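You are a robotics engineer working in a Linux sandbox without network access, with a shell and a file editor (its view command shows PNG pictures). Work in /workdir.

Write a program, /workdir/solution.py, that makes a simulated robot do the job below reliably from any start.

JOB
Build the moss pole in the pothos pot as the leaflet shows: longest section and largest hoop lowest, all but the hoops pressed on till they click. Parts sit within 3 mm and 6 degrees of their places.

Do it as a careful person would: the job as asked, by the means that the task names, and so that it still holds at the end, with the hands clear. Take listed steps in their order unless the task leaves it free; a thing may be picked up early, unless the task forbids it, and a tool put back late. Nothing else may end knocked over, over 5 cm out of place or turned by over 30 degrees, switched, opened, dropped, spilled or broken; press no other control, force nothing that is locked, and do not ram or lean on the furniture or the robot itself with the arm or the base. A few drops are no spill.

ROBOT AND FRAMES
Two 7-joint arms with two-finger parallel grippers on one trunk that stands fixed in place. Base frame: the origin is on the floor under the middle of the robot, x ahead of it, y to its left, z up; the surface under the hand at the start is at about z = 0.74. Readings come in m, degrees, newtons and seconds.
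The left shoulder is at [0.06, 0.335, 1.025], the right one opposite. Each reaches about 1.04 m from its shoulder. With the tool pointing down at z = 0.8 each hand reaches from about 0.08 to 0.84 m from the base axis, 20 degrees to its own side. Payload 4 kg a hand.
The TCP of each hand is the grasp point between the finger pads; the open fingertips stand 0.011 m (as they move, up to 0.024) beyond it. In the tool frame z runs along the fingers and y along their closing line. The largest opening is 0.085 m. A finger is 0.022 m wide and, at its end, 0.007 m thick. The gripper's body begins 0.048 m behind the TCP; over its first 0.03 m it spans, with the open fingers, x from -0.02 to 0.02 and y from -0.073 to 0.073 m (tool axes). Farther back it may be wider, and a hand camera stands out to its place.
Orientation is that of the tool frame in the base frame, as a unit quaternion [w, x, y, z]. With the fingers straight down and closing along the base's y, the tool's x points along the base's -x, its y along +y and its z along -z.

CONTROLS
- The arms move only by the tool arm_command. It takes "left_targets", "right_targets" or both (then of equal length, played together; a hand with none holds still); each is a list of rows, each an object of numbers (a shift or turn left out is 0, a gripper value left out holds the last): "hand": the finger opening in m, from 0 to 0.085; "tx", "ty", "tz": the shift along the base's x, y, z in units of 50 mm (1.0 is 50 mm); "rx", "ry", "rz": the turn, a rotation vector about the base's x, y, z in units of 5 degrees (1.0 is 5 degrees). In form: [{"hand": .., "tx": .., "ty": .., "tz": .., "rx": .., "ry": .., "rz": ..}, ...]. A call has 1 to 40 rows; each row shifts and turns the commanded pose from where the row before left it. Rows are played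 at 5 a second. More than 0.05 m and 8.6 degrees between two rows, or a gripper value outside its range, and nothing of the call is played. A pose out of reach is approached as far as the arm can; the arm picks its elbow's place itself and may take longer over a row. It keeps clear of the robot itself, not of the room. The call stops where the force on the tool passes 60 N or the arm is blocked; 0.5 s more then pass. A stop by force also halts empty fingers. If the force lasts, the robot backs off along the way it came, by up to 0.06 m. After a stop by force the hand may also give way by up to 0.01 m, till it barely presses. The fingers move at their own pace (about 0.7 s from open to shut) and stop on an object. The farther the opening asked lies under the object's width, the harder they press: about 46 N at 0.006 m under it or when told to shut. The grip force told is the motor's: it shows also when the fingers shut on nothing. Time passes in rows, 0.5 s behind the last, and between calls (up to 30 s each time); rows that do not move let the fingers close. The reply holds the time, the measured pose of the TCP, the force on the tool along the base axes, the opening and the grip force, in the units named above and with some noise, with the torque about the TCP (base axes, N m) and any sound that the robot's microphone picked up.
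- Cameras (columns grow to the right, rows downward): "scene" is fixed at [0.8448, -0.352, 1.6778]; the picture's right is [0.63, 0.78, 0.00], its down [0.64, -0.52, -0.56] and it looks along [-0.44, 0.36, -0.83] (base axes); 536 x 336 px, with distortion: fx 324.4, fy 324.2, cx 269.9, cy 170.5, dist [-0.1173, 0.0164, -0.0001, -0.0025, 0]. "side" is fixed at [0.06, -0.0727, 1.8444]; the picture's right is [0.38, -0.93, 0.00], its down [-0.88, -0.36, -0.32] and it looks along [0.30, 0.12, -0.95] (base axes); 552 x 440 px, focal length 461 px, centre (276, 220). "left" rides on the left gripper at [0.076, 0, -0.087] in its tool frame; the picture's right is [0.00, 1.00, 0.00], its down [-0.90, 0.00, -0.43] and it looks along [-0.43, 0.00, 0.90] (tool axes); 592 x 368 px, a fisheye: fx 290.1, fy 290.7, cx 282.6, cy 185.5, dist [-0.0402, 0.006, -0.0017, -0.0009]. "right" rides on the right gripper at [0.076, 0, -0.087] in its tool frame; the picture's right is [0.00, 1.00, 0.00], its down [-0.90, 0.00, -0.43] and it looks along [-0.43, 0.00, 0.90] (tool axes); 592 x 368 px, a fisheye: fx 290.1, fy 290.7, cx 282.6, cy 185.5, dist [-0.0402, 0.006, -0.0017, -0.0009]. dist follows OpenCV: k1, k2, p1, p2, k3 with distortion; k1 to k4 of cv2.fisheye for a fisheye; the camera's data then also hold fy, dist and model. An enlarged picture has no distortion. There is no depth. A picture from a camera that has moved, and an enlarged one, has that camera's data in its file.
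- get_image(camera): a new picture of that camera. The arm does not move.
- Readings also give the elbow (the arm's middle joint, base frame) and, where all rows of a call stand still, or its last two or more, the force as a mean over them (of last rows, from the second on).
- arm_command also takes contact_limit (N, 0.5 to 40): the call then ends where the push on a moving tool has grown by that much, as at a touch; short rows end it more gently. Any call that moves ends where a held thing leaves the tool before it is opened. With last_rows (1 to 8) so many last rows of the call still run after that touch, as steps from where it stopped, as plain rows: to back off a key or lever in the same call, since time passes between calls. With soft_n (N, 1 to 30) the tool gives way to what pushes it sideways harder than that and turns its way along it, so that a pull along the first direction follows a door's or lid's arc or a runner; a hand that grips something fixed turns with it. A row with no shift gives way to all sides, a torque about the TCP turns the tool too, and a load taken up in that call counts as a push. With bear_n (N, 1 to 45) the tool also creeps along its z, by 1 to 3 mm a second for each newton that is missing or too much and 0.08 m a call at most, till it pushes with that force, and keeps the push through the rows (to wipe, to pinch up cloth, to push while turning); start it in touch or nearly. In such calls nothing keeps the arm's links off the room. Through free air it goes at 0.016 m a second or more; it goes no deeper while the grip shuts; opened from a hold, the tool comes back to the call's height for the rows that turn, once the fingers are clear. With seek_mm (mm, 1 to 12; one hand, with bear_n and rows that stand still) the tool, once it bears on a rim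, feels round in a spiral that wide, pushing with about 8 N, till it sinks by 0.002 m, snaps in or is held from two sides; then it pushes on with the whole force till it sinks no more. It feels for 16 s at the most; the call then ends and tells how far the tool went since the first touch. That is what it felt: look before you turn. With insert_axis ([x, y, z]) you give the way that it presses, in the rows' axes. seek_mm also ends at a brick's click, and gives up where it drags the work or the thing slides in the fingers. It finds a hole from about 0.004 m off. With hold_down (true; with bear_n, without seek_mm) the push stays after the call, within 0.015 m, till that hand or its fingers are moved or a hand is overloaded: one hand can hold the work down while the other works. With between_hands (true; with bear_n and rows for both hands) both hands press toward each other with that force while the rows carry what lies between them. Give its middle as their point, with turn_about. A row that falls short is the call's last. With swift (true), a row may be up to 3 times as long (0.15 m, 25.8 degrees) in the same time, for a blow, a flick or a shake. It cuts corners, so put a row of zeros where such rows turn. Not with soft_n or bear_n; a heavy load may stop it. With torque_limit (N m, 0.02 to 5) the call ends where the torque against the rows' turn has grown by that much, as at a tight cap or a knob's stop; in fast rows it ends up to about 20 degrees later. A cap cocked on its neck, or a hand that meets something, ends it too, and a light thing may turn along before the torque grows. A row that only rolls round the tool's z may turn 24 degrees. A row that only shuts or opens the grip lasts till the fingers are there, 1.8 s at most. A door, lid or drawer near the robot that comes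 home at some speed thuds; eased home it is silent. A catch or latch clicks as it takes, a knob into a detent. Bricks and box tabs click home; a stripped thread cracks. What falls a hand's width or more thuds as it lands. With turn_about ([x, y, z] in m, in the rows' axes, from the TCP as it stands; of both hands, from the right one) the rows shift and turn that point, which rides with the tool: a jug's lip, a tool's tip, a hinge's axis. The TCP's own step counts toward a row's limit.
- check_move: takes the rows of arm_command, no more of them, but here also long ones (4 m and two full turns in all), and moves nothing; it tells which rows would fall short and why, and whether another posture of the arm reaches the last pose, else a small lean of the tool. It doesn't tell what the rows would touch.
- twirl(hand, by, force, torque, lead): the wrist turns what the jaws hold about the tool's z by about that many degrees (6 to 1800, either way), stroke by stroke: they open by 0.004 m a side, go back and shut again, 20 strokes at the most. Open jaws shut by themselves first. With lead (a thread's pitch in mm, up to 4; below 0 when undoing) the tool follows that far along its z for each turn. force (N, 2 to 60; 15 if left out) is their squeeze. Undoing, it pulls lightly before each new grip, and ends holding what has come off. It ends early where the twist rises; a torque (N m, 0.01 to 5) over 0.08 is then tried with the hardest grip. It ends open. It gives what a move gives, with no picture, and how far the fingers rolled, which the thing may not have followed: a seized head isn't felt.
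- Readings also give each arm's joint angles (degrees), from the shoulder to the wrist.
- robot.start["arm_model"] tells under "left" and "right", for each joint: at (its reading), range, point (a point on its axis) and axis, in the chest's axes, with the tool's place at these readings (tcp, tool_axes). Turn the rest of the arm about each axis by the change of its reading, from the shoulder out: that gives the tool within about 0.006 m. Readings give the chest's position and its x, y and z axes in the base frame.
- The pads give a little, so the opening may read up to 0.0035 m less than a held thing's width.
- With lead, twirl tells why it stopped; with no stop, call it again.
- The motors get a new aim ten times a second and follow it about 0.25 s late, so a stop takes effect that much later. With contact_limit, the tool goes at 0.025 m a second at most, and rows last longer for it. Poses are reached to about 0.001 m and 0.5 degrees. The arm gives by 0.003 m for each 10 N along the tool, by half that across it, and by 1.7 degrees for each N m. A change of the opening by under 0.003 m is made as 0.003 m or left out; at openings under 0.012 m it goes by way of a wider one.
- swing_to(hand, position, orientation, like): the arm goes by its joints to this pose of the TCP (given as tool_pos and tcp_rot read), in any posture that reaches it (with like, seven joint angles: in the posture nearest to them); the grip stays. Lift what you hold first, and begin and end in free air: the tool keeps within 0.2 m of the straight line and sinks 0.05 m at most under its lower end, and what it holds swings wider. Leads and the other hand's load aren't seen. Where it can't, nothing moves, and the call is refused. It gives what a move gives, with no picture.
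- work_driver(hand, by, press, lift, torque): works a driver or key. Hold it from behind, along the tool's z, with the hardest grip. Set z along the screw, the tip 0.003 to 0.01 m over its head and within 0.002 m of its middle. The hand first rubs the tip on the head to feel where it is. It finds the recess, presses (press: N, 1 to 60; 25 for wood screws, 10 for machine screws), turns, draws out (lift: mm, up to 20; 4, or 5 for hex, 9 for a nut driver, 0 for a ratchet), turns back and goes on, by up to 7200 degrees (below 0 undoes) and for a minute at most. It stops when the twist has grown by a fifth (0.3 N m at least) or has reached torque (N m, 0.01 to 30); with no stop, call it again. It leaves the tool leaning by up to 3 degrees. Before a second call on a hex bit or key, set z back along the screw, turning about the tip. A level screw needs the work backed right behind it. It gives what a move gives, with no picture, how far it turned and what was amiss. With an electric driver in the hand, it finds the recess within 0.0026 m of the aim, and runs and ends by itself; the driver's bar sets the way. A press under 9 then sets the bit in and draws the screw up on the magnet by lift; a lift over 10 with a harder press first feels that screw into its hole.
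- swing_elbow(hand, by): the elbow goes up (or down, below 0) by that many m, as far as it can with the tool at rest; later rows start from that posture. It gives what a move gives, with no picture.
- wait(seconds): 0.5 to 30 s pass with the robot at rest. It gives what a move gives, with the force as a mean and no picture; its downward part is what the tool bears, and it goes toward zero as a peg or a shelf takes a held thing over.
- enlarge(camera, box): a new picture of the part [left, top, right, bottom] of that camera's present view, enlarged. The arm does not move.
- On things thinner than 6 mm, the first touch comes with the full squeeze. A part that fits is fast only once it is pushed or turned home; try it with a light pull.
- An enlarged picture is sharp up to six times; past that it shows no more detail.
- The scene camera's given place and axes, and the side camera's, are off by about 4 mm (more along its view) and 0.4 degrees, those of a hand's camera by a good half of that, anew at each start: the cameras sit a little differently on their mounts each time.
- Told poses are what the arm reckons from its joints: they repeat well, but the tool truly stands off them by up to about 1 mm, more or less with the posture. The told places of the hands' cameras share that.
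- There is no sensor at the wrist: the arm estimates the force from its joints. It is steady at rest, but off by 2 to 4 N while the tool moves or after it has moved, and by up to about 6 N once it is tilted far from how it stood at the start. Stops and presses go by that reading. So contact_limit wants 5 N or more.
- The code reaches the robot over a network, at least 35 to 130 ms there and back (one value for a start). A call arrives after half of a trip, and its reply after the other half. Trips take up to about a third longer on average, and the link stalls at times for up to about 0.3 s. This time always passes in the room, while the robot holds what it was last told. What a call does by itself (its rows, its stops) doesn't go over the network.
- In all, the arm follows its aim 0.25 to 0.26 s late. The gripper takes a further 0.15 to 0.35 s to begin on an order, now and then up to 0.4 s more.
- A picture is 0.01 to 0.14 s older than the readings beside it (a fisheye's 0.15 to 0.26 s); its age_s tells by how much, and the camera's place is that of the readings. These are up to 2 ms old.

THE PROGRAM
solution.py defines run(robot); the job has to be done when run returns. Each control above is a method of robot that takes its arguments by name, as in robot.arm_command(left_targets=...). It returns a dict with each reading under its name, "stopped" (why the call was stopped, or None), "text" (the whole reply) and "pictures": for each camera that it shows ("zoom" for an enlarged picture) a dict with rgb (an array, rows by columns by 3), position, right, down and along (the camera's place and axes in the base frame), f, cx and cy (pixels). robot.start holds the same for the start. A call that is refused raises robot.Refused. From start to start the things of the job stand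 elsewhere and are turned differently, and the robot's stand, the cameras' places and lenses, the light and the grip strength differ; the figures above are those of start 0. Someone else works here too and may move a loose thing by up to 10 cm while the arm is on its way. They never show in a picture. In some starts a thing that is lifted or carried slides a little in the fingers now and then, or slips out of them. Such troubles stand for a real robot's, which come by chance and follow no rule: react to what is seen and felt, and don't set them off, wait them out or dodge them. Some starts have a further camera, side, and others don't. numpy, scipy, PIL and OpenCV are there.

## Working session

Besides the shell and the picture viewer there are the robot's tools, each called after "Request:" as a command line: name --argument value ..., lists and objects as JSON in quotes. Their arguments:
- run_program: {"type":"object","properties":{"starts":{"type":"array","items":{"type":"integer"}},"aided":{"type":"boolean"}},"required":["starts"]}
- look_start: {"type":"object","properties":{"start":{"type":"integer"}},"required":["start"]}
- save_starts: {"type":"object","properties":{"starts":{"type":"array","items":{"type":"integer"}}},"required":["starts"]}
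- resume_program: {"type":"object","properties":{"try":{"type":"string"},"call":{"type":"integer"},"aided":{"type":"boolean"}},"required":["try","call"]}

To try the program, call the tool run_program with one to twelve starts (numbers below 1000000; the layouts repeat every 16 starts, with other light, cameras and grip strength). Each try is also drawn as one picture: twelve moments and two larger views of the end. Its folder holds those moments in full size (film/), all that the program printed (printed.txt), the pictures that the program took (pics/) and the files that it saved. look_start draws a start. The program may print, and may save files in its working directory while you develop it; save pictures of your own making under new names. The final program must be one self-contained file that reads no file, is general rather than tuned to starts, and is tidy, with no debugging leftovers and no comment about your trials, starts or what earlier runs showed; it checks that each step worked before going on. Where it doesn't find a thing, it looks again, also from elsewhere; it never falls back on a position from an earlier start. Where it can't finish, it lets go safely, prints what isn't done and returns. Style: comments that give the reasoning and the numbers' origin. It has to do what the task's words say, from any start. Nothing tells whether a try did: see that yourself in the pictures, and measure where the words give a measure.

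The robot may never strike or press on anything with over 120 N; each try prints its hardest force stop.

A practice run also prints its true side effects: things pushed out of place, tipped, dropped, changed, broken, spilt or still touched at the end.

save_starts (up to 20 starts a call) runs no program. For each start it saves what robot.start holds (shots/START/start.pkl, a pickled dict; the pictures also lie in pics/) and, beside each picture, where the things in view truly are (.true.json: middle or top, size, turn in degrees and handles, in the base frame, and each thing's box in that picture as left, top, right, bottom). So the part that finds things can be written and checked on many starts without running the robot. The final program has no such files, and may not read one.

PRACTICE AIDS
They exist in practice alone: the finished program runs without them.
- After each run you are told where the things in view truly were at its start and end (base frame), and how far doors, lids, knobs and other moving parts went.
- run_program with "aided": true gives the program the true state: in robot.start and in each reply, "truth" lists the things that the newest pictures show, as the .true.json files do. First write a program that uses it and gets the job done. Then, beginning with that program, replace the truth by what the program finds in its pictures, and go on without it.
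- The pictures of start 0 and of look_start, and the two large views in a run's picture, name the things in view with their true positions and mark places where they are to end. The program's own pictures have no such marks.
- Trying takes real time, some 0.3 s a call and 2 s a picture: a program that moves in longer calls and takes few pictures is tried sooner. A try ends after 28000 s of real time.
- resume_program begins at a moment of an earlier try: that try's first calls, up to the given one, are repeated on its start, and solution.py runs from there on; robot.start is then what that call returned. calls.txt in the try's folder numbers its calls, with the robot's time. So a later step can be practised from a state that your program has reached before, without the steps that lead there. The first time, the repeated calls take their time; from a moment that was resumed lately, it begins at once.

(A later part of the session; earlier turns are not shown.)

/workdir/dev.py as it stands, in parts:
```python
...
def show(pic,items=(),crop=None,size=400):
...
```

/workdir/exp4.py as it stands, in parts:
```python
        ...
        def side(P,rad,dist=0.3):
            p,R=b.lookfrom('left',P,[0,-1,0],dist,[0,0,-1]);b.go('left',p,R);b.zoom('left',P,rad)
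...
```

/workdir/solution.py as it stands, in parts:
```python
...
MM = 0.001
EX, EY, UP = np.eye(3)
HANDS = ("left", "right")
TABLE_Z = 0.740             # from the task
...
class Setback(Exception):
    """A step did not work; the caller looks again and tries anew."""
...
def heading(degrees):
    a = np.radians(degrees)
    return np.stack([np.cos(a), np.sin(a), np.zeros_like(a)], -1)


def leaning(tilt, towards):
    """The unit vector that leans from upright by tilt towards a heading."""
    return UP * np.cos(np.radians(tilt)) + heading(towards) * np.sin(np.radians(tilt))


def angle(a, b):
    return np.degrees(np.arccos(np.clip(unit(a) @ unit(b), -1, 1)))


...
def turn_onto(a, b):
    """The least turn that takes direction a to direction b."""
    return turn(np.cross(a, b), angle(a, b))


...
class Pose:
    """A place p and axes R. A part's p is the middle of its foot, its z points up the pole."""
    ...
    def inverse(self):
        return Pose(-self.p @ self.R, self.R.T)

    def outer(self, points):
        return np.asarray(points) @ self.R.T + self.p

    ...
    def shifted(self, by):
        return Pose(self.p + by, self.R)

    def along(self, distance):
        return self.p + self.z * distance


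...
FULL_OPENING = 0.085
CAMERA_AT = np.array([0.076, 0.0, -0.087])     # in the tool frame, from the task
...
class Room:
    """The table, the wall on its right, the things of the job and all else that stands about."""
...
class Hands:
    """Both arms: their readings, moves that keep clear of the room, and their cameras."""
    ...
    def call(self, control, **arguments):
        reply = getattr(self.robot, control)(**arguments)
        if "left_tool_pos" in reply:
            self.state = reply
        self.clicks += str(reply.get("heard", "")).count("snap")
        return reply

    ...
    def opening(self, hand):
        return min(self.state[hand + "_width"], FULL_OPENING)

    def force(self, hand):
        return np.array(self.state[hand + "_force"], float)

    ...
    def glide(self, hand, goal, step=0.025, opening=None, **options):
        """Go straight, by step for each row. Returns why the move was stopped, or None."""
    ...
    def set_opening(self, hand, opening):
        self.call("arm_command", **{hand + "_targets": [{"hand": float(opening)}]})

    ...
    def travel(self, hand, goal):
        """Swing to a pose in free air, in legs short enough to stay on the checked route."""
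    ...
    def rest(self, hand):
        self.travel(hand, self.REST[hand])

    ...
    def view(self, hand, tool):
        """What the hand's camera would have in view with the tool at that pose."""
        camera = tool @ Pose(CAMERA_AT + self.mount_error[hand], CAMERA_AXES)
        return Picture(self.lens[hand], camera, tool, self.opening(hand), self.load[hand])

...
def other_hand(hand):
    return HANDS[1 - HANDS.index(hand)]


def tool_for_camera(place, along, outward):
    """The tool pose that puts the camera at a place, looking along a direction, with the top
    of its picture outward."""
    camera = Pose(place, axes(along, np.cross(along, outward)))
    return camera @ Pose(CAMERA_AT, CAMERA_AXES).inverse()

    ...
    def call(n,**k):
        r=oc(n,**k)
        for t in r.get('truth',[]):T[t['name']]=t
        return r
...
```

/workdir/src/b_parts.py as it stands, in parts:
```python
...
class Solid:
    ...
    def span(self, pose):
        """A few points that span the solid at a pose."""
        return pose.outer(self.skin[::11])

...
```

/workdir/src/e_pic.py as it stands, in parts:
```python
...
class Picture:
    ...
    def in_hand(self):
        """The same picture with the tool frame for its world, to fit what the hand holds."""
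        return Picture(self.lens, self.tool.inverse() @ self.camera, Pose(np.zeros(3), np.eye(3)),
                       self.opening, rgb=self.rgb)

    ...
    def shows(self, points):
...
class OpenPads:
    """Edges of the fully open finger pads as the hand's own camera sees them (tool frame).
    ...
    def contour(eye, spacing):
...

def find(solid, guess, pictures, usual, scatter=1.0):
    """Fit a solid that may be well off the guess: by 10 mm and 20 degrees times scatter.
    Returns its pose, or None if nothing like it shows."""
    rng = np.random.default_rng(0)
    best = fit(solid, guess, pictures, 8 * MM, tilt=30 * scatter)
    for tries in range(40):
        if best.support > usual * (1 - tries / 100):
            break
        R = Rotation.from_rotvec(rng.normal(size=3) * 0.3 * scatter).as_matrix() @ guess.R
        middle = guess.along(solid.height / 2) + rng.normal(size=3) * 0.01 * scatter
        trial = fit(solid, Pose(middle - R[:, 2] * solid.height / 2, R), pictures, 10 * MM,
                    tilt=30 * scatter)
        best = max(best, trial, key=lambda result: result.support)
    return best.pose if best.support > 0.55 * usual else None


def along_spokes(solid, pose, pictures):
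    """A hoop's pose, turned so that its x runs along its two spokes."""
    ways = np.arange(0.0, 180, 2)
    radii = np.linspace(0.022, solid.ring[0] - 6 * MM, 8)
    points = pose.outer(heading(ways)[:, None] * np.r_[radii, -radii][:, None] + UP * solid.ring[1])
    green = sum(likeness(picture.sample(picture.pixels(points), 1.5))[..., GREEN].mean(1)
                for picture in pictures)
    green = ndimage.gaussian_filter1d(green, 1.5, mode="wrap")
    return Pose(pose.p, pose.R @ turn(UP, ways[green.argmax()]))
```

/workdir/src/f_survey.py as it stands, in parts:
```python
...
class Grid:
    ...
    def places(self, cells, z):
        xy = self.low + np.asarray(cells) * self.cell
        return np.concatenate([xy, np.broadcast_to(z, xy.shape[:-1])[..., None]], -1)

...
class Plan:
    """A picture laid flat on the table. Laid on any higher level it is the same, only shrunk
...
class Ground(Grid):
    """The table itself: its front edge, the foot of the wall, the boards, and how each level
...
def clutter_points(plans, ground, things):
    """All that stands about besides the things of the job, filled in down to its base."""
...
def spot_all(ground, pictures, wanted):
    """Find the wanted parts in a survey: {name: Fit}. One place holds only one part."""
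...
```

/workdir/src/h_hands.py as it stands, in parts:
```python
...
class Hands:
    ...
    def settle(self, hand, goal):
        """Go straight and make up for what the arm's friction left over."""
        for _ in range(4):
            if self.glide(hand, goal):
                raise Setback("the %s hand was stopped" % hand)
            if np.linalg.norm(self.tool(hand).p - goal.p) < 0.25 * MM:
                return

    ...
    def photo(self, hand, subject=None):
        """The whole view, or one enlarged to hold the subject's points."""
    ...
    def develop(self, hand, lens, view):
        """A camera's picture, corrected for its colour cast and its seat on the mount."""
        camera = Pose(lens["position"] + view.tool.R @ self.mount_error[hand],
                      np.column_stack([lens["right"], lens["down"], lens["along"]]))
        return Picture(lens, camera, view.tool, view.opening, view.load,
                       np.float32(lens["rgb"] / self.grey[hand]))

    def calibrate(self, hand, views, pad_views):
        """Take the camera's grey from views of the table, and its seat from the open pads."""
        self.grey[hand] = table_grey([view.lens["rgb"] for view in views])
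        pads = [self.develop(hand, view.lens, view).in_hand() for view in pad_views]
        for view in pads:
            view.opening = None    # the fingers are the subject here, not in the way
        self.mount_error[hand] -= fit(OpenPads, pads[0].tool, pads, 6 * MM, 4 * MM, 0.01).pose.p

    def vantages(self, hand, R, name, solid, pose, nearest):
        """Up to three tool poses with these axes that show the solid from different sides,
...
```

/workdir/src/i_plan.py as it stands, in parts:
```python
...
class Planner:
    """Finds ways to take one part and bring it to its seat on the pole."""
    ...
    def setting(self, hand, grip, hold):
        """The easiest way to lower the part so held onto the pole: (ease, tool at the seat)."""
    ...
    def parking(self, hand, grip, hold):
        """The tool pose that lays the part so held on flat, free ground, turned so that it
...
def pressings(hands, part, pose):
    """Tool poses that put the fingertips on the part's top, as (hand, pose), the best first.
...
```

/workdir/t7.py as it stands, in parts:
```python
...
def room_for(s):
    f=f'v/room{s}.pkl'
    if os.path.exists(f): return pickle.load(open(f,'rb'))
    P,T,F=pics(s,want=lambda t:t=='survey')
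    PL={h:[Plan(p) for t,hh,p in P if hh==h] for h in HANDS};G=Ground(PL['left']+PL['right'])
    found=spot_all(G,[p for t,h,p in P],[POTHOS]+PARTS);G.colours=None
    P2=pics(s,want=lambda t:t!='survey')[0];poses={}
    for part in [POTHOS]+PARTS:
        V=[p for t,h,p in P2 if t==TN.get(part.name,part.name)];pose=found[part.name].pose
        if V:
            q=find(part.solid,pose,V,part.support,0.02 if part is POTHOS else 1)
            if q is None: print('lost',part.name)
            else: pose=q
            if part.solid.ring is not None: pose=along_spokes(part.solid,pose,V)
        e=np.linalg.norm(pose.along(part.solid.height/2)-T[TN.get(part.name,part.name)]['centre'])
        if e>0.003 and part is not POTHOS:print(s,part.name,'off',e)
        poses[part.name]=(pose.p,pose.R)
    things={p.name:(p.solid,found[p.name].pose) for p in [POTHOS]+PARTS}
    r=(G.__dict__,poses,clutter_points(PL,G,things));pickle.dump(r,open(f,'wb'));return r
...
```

View /workdir/v/a.png

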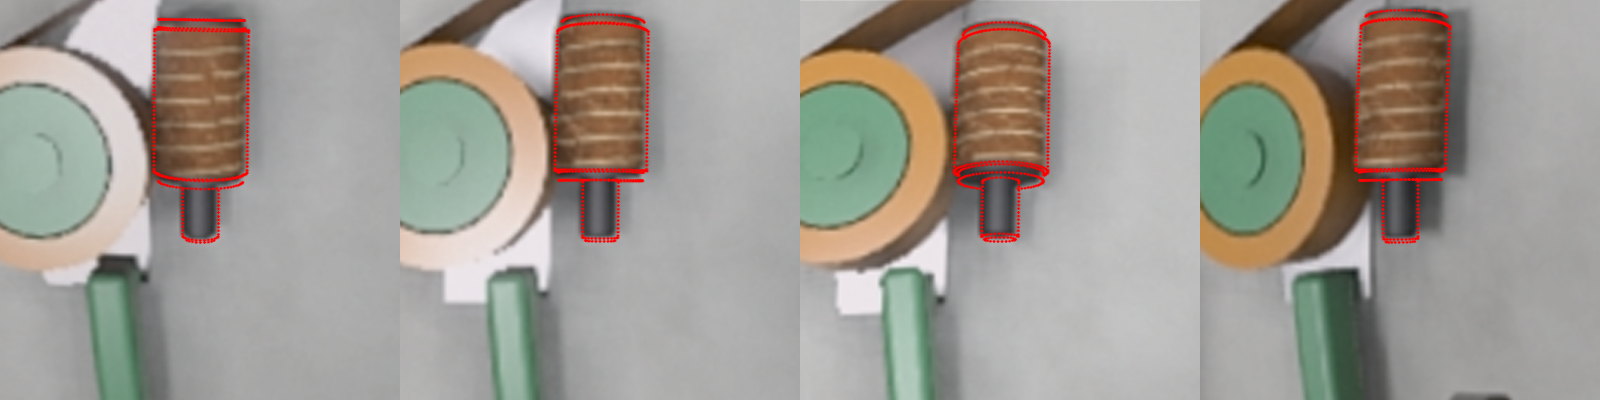

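```bash
cd /workdir; cat > src/j_job.py <<'E'


# ---------------------------------------------------------------- the job

# The survey: camera rows (x, lean of the view outwards) and each hand's columns (y). Every
# place on the table then shows in about six views from 0.46 m.
ROWS = ((0.38, -15), (0.47, -12), (0.56, -3), (0.65, 8))
COLUMNS = {"right": (-0.33, -0.17, -0.01), "left": (0.14, 0.32, 0.5)}
TOUCH = 8.0          # N; the force reading is off by up to 4 N while the tool moves
FULL_PRESS = 52.0    # N; push fits take up to 45 N, and moves stop by themselves at 60 N
ATTEMPTS = 9         # for each part


class Job:
    def __init__(self, robot):
        self.room = Room()
        self.hands = Hands(robot, self.room)
        self.built = [POTHOS]
        self.surveys = 0
        self.in_doubt = True       # whether the room has to be surveyed anew
        self.holding = None        # (hand, grip) while a part is in the fingers
        self.clicks_before = 0

    # ---- looking

    def pose_of(self, part):
        return self.room.things[part.name][1]

    def planner(self, part):
        top = self.built[-1]
        pose = self.pose_of(top)
        return Planner(self.hands, part, Pose(pose.p + UP * top.seat, np.eye(3)),
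                       pose.p[2] + top.fitted.height)

    def sweep(self, hand, height):
        """The hand's pictures of its half of the table. Each survey looks from other places."""
        hands, views, pad_views = self.hands, [], []
        shift = np.array([0.025, 0.04, 0]) * (0, 1, -1)[self.surveys % 3]
        points = self.room.points(cell=8 * MM)
        hands.rest(other_hand(hand))
        for row, (x, lean) in enumerate(ROWS):
            for y in COLUMNS[hand][::(-1) ** row]:
                tool = tool_for_camera(shift + [x, y, height], -leaning(-lean, 0), EX)
                if hands.ease(hand, [tool], points, hands.opening(hand), hands.load[hand]) <= 0:
                    continue
                hands.travel(hand, tool)
                views.append(hands.photo(hand))
                if self.room.ground is None and row == 2:    # here the pads show against the table
                    pad_views.append(hands.photo(hand, tool.outer(OpenPads.contour(CAMERA_AT, 0)[0])))
        if pad_views:
            hands.calibrate(hand, views, pad_views)
        return [hands.develop(hand, view.lens, view) for view in views]

    def survey(self, part):
        """Find the pot, the loose parts and all that is in the way."""
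        room, height = self.room, 1.2
        if room.ground is not None:    # the fingertips hang 0.125 m under the camera
            height = max(height, self.pose_of(self.built[-1]).p[2] + 0.23)
        views = {hand: self.sweep(hand, height) for hand in COLUMNS}
        self.surveys += 1
        plans = {hand: [Plan(view) for view in views[hand]] for hand in HANDS}
        ground = Ground(plans["left"] + plans["right"])
        loose = [p for p in PARTS if p not in self.built and not (self.holding and p is part)]
        found = spot_all(ground, views["left"] + views["right"], [POTHOS] + loose)
        things = {p.name: (p.solid, found[p.name].pose) for p in loose if p.name in found}
        if POTHOS.name in found:
            foot = np.r_[found[POTHOS.name].pose.p[:2], TABLE_Z]
        elif room.ground is not None:
            foot = self.pose_of(POTHOS).p    # the pole hides much of it; it is checked before use
        else:
            raise Setback("the pot is not to be seen")
        for built in self.built:
            things[built.name] = (built.fitted, Pose(foot, np.eye(3)))
            foot = foot + UP * built.seat
        room.things, room.ground, room.wall = things, ground, ground.wall
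        room.clutter = clutter_points(plans, ground, things)
        room.surveyed = max(0.92, *(np.hypot(*pose.p[:2]) + 0.1 for _, pose in things.values()))
        if not self.holding and part.name not in things:
            raise Setback("the %s is not to be seen" % part.name)
        self.in_doubt = False

    def pictures_of(self, hand, tools, solid, pose):
        pictures = []
        for tool in tools:
            self.hands.travel(hand, tool)
            pictures.append(self.hands.photo(hand, solid.span(pose)))
        return pictures

    def lost(self, what):
        self.in_doubt = True
        return Setback(what)

    def inspect(self, part):
        """Measure a thing on the table from close above, with the hand on its side."""
        hands, (solid, pose) = self.hands, self.room.things[part.name]
        hand = "left" if pose.p[1] > 0 else "right"
        hands.rest(other_hand(hand))
        away = np.degrees(np.arctan2(*(pose.p - hands.arms[hand].shoulder)[1::-1]))
        best = ([], 0.0)
        for lean, yaw in itertools.product((0, 20, -20), (0, 50, -50, 90, -90)):
            R = tool_for_camera(pose.p, -leaning(lean, away), heading(away + yaw)).R
            best = max(best, hands.vantages(hand, R, part.name, solid, pose, 0.21),
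                       key=lambda option: option[1])
            if best[1] > 0.75:
                break
        pictures = self.pictures_of(hand, best[0], solid, pose)
        pose = find(solid, pose, pictures, part.support, upright=part is POTHOS)
        if pose is None:
            raise self.lost("the %s is not where it was" % part.name)
        if solid.ring is not None:
            pose = along_spokes(solid, pose, pictures)
        self.room.things[part.name] = (solid, pose)
        return pose

    def look_at_pole(self, hand, part, upright):
        """Measure a part on the pole, with the hand turned as it is; None if it does not show."""
        pose = self.pose_of(part)
        tools, _ = self.hands.vantages(hand, self.hands.tool(hand).R, part.name, part.fitted, pose, 0.15)
        pictures = self.pictures_of(hand, tools, part.fitted, pose)
        return find(part.fitted, pose, pictures, part.support, upright)

    def check_hold(self, part):
        """Measure how the part sits in the fingers. Returns how far its foot has shifted."""
        hands, (hand, grip) = self.hands, self.holding
        before = hands.load[hand][1]
        picture = hands.photo(hand, part.solid.span(hands.tool(hand) @ before))
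        if hands.opening(hand) < 6 * MM:
            raise Setback("the %s slipped out" % part.name)
        now = find(part.solid, before, [picture.in_hand()], 0.8 * part.support)
        if now is None:
            raise Setback("the %s does not show in the fingers" % part.name)
        hands.load[hand] = (part.solid, now)
        return np.linalg.norm(now.p - before.p)

    # ---- taking and putting down

    def choose_pick(self, part, pose):
        """A grasp that also sets the part on, or else one to lay it down elsewhere with.

        The survey makes things up to 10 mm too fat. Where they seem to shut the part in,
        the nearest of their points are left out, and the hand feels its way there.
        """
        room = self.room
        footprint = cKDTree(pose.outer(part.solid.skin)[:, :2])
        for doubt in (0, 0.012, 0.02, 0.03):
            room.clutter = room.clutter[(footprint.query(room.clutter[:, :2])[0] >= doubt)
                                        | (room.clutter[:, 2] > 0.81)]
            planner = self.planner(part)
            pick = planner.pick(pose) or planner.pick(pose, onto_pole=False)
            if pick:
                return pick
        raise self.lost("no room to grasp the %s" % part.name)

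    def take(self, part, pose):
        hands = self.hands
        _, hand, grip, hold, way_out = self.choose_pick(part, pose)
        hands.rest(other_hand(hand))
        hands.set_opening(hand, grip.width + grip.slack)
        tool = pose @ hold
        hands.travel(hand, tool.shifted(-tool.z * APPROACH))
        # A last look, since the part may have been moved meanwhile.
        result = fit(part.solid, pose, [hands.photo(hand, part.solid.span(pose))], 5 * MM, MM, 1.5)
        if result.support < 0.45 * part.support:
            raise self.lost("the %s is no longer where it was" % part.name)
        pose, tool = result.pose, result.pose @ hold
        hands.settle(hand, tool.shifted(-tool.z * 0.035))
        blocked = hands.glide(hand, tool, 5 * MM, contact_limit=TOUCH + 2)
        if not blocked or np.linalg.norm(hands.tool(hand).p - tool.p) < 3 * MM:
            hands.set_opening(hand, 0.0)
        if abs(hands.opening(hand) - grip.width) > 4 * MM:
            hands.set_opening(hand, grip.width + grip.slack)
            hands.glide(hand, tool.shifted(-tool.z * APPROACH))
            raise self.lost("the fingers did not get round the %s" % part.name)
        self.holding = (hand, grip)
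        hands.load[hand] = (part.solid, hands.tool(hand).inverse() @ pose)
        del self.room.things[part.name]
        if hands.glide(hand, hands.tool(hand).shifted(way_out * (APPROACH + 0.02)), 0.01):
            raise Setback("lifting the %s was stopped" % part.name)
        self.check_hold(part)

    def let_go(self, part, way_out):
        hands, (hand, grip) = self.hands, self.holding
        self.room.things[part.name] = (part.solid, hands.tool(hand) @ hands.load[hand][1])
        hands.set_opening(hand, min(hands.opening(hand) + grip.slack, FULL_OPENING))
        self.holding = hands.load[hand] = None
        hands.glide(hand, hands.tool(hand).shifted(way_out * APPROACH), 0.012)

    def aim(self, hand, tool, target):
        """The tool pose, turned least from the given one, that brings the load to a target."""
        load = self.hands.load[hand][1]
        R = turn_onto(tool.R @ load.z, target.z) @ tool.R
        return Pose(target.p - R @ load.p, R)

    def lay_down(self, part):
        hands, (hand, grip) = self.hands, self.holding
        load = hands.load[hand][1]
        tool = self.planner(part).parking(hand, grip, load.inverse())
        if tool is None:
            raise self.lost("no free place for the %s" % part.name)
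        hands.travel(hand, tool.shifted(UP * APPROACH))
        hands.glide(hand, tool.shifted(UP * 0.02))
        hands.glide(hand, tool.shifted(-UP * 4 * MM), 3 * MM, contact_limit=TOUCH - 2)
        self.let_go(part, -tool.z)

    # ---- building

    def measure_seat(self, hand):
        """The next part's seat, as the hand that carries it sees the pole's top."""
        top = self.built[-1]
        pose = self.look_at_pole(hand, top, upright=True)
        if pose is None:
            raise self.lost("the pole is not where it was")
        moved = pose.p - self.pose_of(top).p
        for built in self.built:
            self.room.things[built.name] = (built.fitted, self.pose_of(built).shifted(moved))
        if np.linalg.norm(moved) > 0.012:    # then its leaves are elsewhere too
            raise self.lost("the pot has been moved")
        return Pose(pose.along(top.seat), np.eye(3))

    def set_on(self, part):
        """Lower the held part onto the pole and let go. False if it cannot be, held so."""
        hands, (hand, grip) = self.hands, self.holding
        planner = self.planner(part)
        ease, tool = planner.setting(hand, grip, hands.load[hand][1].inverse())
        if ease < 0.12:
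            return False
        hands.travel(hand, tool.shifted(UP * (planner.rise + 0.02)))
        self.check_hold(part)
        tool = self.aim(hand, tool, planner.seat)
        hands.travel(hand, tool.shifted(UP * (planner.rise + 0.02)))
        seat = self.measure_seat(hand)
        hands.travel(hand, self.aim(hand, tool, seat).shifted(UP * planner.rise))
        brink = planner.rise - HOVER + 6 * MM    # the foot is then 6 mm above the pole's top
        self.check_hold(part)
        for _ in range(3):    # till it has stopped sliding in the fingers
            hands.settle(hand, self.aim(hand, tool, seat).shifted(UP * brink))
            if self.check_hold(part) < 0.5 * MM:
                break
        tool = self.aim(hand, tool, seat)
        hands.settle(hand, tool.shifted(UP * brink))
        self.clicks_before = hands.clicks
        hands.glide(hand, tool.shifted(UP * (part.short - MM)), 2.5 * MM, contact_limit=TOUCH)
        # On a rim the part stops 7 mm or more above where it should.
        if hands.tool(hand).p[2] - tool.p[2] > part.short + 4.5 * MM:
            hands.glide(hand, tool.shifted(UP * planner.rise), 0.01)
            raise Setback("the %s caught on the pole's top" % part.name)
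        self.let_go(part, UP)
        self.room.things[part.name] = (part.fitted, seat)
        pose = self.look_at_pole(hand, part, upright=False)
        if pose is None:
            raise self.lost("the %s does not show on the pole" % part.name)
        self.room.things[part.name] = (part.fitted, pose)
        return True

    def sits_on_pole(self, part):
        """Whether the part has been seen upright on the pole, near enough to be pressed home."""
        if part.name not in self.room.things:
            return False
        pose, top = self.pose_of(part), self.built[-1]
        off = pose.p - self.pose_of(top).along(top.seat)
        return (np.hypot(*off[:2]) < 4 * MM and angle(pose.z, UP) < 6
                and -5 * MM < off[2] < part.short + 5 * MM)

    def press(self, part):
        """Press with the fingertips, harder by steps, till the part clicks."""
        hands = self.hands
        options = pressings(hands, part, self.pose_of(part))
        if not options:
            raise Setback("no hand gets at the %s's top" % part.name)
        hand, tool = options[0]
        hands.rest(other_hand(hand))
        hands.set_opening(hand, part.press)
        hands.travel(hand, tool.shifted(UP * 0.05))
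        hands.settle(hand, tool.shifted(UP * 8 * MM))
        unloaded = hands.force(hand)[2]
        hands.glide(hand, tool.shifted(-UP * (part.short + 6 * MM)), 3 * MM, contact_limit=TOUCH - 2)
        for _ in range(24):    # arm and pole give about 1 mm for 2 N
            if hands.clicks > self.clicks_before or abs(hands.force(hand)[2] - unloaded) > FULL_PRESS:
                break
            if hands.glide(hand, hands.tool(hand).shifted(-UP * 2 * MM)):
                break
        hands.glide(hand, hands.tool(hand).shifted(UP * 0.04), 0.012)
        hands.glide(hand, tool.shifted(UP * 0.05))
        pose = self.look_at_pole(hand, part, upright=False)
        if pose is None:
            raise self.lost("the %s does not show on the pole" % part.name)
        self.room.things[part.name] = (part.fitted, pose)
        if hands.clicks == self.clicks_before:
            raise Setback("the %s did not click" % part.name)

    def step(self, part):
        """Do what the part needs next. True once it is home."""
        if self.in_doubt:
            self.survey(part)
            if len(self.built) == 1 and not self.holding:
                self.inspect(POTHOS)
        if not self.holding and not self.sits_on_pole(part):
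            on_table = self.pose_of(part).p[2] < 0.8
            self.take(part, self.inspect(part) if on_table else self.pose_of(part))
        if self.holding and not self.set_on(part):
            self.lay_down(part)
        if self.sits_on_pole(part) and part.press is not None:
            self.press(part)
        return self.sits_on_pole(part)

    def note_a_drop(self):
        if self.holding:
            hand = self.holding[0]
            self.hands.call("wait", seconds=1.0)
            if self.hands.opening(hand) < 6 * MM:
                self.holding = self.hands.load[hand] = None
                self.in_doubt = True

    def add(self, part):
        for _ in range(ATTEMPTS):
            try:
                if self.step(part):
                    self.built.append(part)
                    return True
            except Setback as setback:
                print("%s: %s" % (part.name, setback))
                self.note_a_drop()
        return False

    def withdraw(self, part):
        """Put down what is still held, and take both hands away."""
        moves = [lambda: self.lay_down(part)] if self.holding else []
        for move in moves + [lambda hand=hand: self.hands.rest(hand) for hand in HANDS]:
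            try:
                move()
            except Setback as setback:
                print("while withdrawing: %s" % setback)


def run(robot):
    job = Job(robot)
    for index, part in enumerate(PARTS):
        if not job.add(part):
            print("Not done: " + ", ".join(left.name for left in PARTS[index:]))
            break
    else:
        print("The moss pole is built.")
    job.withdraw(part)
E
python3 - <<'E'
s=open('/workdir/src/e_pic.py').read()
a=s.index('def find(');b=s.index('def along_spokes')
s=s[:a]+'''def find(solid, guess, pictures, usual, upright=False):
    """Fit a solid that may be 2 cm and, unless it stands upright, 30 degrees off the guess.
    Returns its pose, or None if nothing like it shows."""
    rng, tilt = np.random.default_rng(0), 0.5 if upright else 30.0
    best = fit(solid, guess, pictures, 8 * MM, tilt=tilt)
    for tries in range(40):
        if best.support > usual * (0.9 - tries / 100):
            break
        R = Rotation.from_rotvec(rng.normal(size=3) * tilt / 2, degrees=True).as_matrix() @ guess.R
        middle = guess.along(solid.height / 2) + rng.normal(size=3) * 0.01
        trial = fit(solid, Pose(middle - R[:, 2] * solid.height / 2, R), pictures, 10 * MM, tilt=tilt)
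        best = max(best, trial, key=lambda result: result.support)
    return best.pose if best.support > 0.55 * usual else None


'''+s[b:]
open('/workdir/src/e_pic.py','w').write(s)
s=open('/workdir/t7.py').read()
s=s.replace("0.02 if part is POTHOS else 1","part is POTHOS")
open('/workdir/t7.py','w').write(s)
E
cat > dbg.py <<'E'


# ---- development wrapper (not part of the final program)
import pickle as _pk, traceback as _tb, time as _tm
_LOG=[];_FITS=[];_S={}
def _log(*a):
    _LOG.append('%6.1f #%d '%(_S['h'].state['t'],_S['n'])+' '.join(str(x) for x in a))
def _v(x): return np.round(np.asarray(x)*1e3,1).tolist()
def _pp(p): return 'None' if p is None else '%s tilt %.1f'%(_v(p.p),angle(p.z,UP))
def _wrap(cls,name,fmt=None,before=None):
    f=getattr(cls,name)
    def g(self,*a,**k):
        if before:_log('>',name,before(self,*a,**k))
        r=f(self,*a,**k)
        if fmt:_log('<',name,fmt(self,r,*a,**k))
        return r
    setattr(cls,name,g)
_init=Hands.__init__
def _i(self,*a):
    _init(self,*a);_S['h']=self;_S['n']=0
Hands.__init__=_i
_call=Hands.call
def _c(self,control,**k):
    _S['n']+=1;r=_call(self,control,**k)
    if r.get('stopped') or r.get('heard'):_log('  !',control,r.get('stopped'),r.get('heard'),[(h,r.get(h+'_force'),r.get(h+'_width')) for h in HANDS if h+'_targets' in k or k.get('hand')==h])
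    if 'reach' in r['text'] or 'short' in r['text']:_log('  !text',[l for l in r['text'].split('\n') if 'reach' in l or 'short' in l][:2])
    return r
Hands.call=_c
_find=find
def _keep(tag,solid,guess,pose,pictures):
    sid=[(p.name,w) for p in [POTHOS]+PARTS for w in('solid','fitted') if getattr(p,w) is solid][0];P=[]
    for p in pictures:
        c=dict(p.lens);c['rgb']=cv2.imencode('.jpg',c['rgb'],[1,95])[1]
        P.append((c,(p.camera.p,p.camera.R),(p.tool.p,p.tool.R),p.opening,None if p.load is None else([q.name for q in PARTS if q.solid is p.load[0]][0],p.load[1].p,p.load[1].R),p.lens['rgb'].mean((0,1))/p.rgb.mean((0,1))))
    _FITS.append((tag,sid,(guess.p,guess.R),None if pose is None else(pose.p,pose.R),P));return len(_FITS)-1
def find(solid,guess,pictures,usual,upright=False):
    _S['in']=1;p=_find(solid,guess,pictures,usual,upright);f=_fit(solid,p or guess,pictures,3*MM,tilt=0.5 if upright else 30);_S['in']=0
    _log('  find F%d'%_keep('find',solid,guess,p,pictures),'n',len(pictures),'sup %.2f/%.2f'%(f.support,usual),'d',None if p is None else(_v(p.p-guess.p),round(angle(p.z,guess.z),1)));return p
_fit=fit
def fit(solid,guess,pictures,search,*a,**k):
    f=_fit(solid,guess,pictures,search,*a,**k)
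    if search==5*MM and not _S.get('in'):_log('  last F%d'%_keep('last',solid,guess,f.pose,pictures),'sup %.2f'%f.support,_v(f.pose.p-guess.p))
    return f
_wrap(Job,'survey',lambda s,r,p:({n:_v(x[1].p) for n,x in s.room.things.items()},{h:_v(e) for h,e in s.hands.mount_error.items()}),lambda s,p:'')
_wrap(Job,'inspect',lambda s,r,p:_pp(r),lambda s,p:p.name)
_wrap(Job,'choose_pick',lambda s,k,p,pose:"%s m%.1f w%.0f slack%.0f th%.0f%s tilt%.0f exit%.0f"%(k.hand,k.merit,k.grip.width*1e3,k.grip.slack*1e3,angle(-k.hold.z,UP),'^' if k.hold.R[2,0]>0 else 'v',angle(-(pose@k.hold).z,UP),angle(k.exit,UP)))
_wrap(Job,'take',lambda s,r,p,pose:s.hands.opening(s.holding[0]))
for _n in('set_on','press','lay_down'):_wrap(Job,_n,lambda s,r,p:(r,_pp(s.pose_of(p)) if p.name in s.room.things else None),lambda s,p:p.name)
_wrap(Job,'measure_seat',lambda s,r,h:_pp(r))
_wrap(Job,'let_go',None,lambda s,p,w:(_pp(s.hands.tool(s.holding[0])@s.hands.load[s.holding[0]][1]),s.hands.force(s.holding[0]).tolist()))
_si=Setback.__init__
def _s(self,m):
    _si(self,m);_log('SETBACK',m)
Setback.__init__=_s
_run=run
def run(robot):
    try:_run(robot)
    except Exception:
        print(_tb.format_exc()[-900:])
    finally:
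        open('log.txt','w').write('\n'.join(_LOG)+'\n');_pk.dump(_FITS,open('fits.pkl','wb'))
E
cat > mk.sh <<'E'
cd /workdir; if [ "$1" = final ]; then cat src/[a-z]_*.py > solution.py; else cat src/[a-z]_*.py dbg.py > solution.py; fi; python3 -m pyflakes solution.py 2>/dev/null; python3 -c "import ast;ast.parse(open('solution.py').read())"
E
sh mk.sh; python3 -c "import solution"
```

```text
(no output)
```

Request:
run_program --starts '[0]'

```text
start 0: the program ran to its end; ended at 1463 s after 1036 calls; force stops 0; side effects: none; picture: runs/016_start0/film.png
truly, at the start (base frame, m): potted pothos middle [0.342, 0.034, 0.815], turned 5.0 degrees; large hoop middle [0.479, -0.208, 0.756], turned -93.0 degrees; medium hoop middle [0.472, -0.346, 0.756], turned -93.0 degrees; small hoop middle [0.319, -0.163, 0.756], turned -127.0 degrees; black stake middle [0.533, 0.449, 0.763], turned -15.0 degrees; long coir section middle [0.451, 0.391, 0.772], turned 144.0 degrees; medium coir section middle [0.385, 0.443, 0.772], turned 29.0 degrees; short coir section middle [0.367, 0.256, 0.772], turned -83.0 degrees; white drip cup middle [0.345, -0.34, 0.775], turned -119.0 degrees; yellow lid middle [0.236, -0.271, 0.754], turned 155.0 degrees; right pole parts board middle [0.406, -0.265, 0.744], turned -93.0 degrees; left pole parts board middle [0.378, 0.348, 0.768], turned -93.0 degrees; pole leaflet middle [0.721, -0.022, 0.873], turned -97.0 degrees
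truly, at the end (base frame, m): potted pothos middle [0.342, 0.034, 0.815], turned 5.0 degrees; large hoop middle [0.352, 0.013, 0.923], turned 119.0 degrees; medium hoop middle [0.352, 0.012, 0.999], turned -166.0 degrees; small hoop middle [0.353, 0.013, 1.058], turned 91.0 degrees; black stake middle [0.353, 0.013, 0.817], turned 159.0 degrees; long coir section middle [0.353, 0.013, 0.891], turned 9.0 degrees; medium coir section middle [0.353, 0.013, 0.977], turned 94.0 degrees; short coir section middle [0.353, 0.013, 1.044], turned 95.0 degrees; white drip cup middle [0.353, 0.013, 1.092], turned 61.0 degrees; yellow lid middle [0.353, 0.013, 1.116], turned -162.0 degrees; right pole parts board middle [0.406, -0.265, 0.744], turned -93.0 degrees; left pole parts board middle [0.378, 0.348, 0.768], turned -93.0 degrees; green tape gun middle [0.396, 0.698, 0.769], turned 4.0 degrees
truly, parts that move: brown carton right top flap turns from 90 (shut) to 0 (open) degrees: -0 at the start, -0 to -0 on the way, -0 at the end; brown carton back top flap turns from 90 (shut) to 0 (open) degrees: 0 at the start, 0 to 0 on the way, 0 at the end; brown carton right bottom flap turns from 90 (shut) to 0 (open) degrees: -0 at the start, -0 to -0 on the way, -0 at the end; brown carton back bottom flap turns from 90 (shut) to 0 (open) degrees: 0 at the start, 0 to 0 on the way, 0 at the end; brown carton back wall turns from 90 (shut) to 0 (open) degrees: 178 at the start, 178 to 178 on the way, 178 at the end
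short section: swing refused: it found no way there; nothing moved
lid: no clear way for the left arm
lid: no clear way for the left arm
lid: no clear way for the left arm
lid: no clear way for the left arm
lid: no clear way for the left arm
lid: no clear way for the left arm
lid: no clear way for the left arm
The moss pole is built.
```

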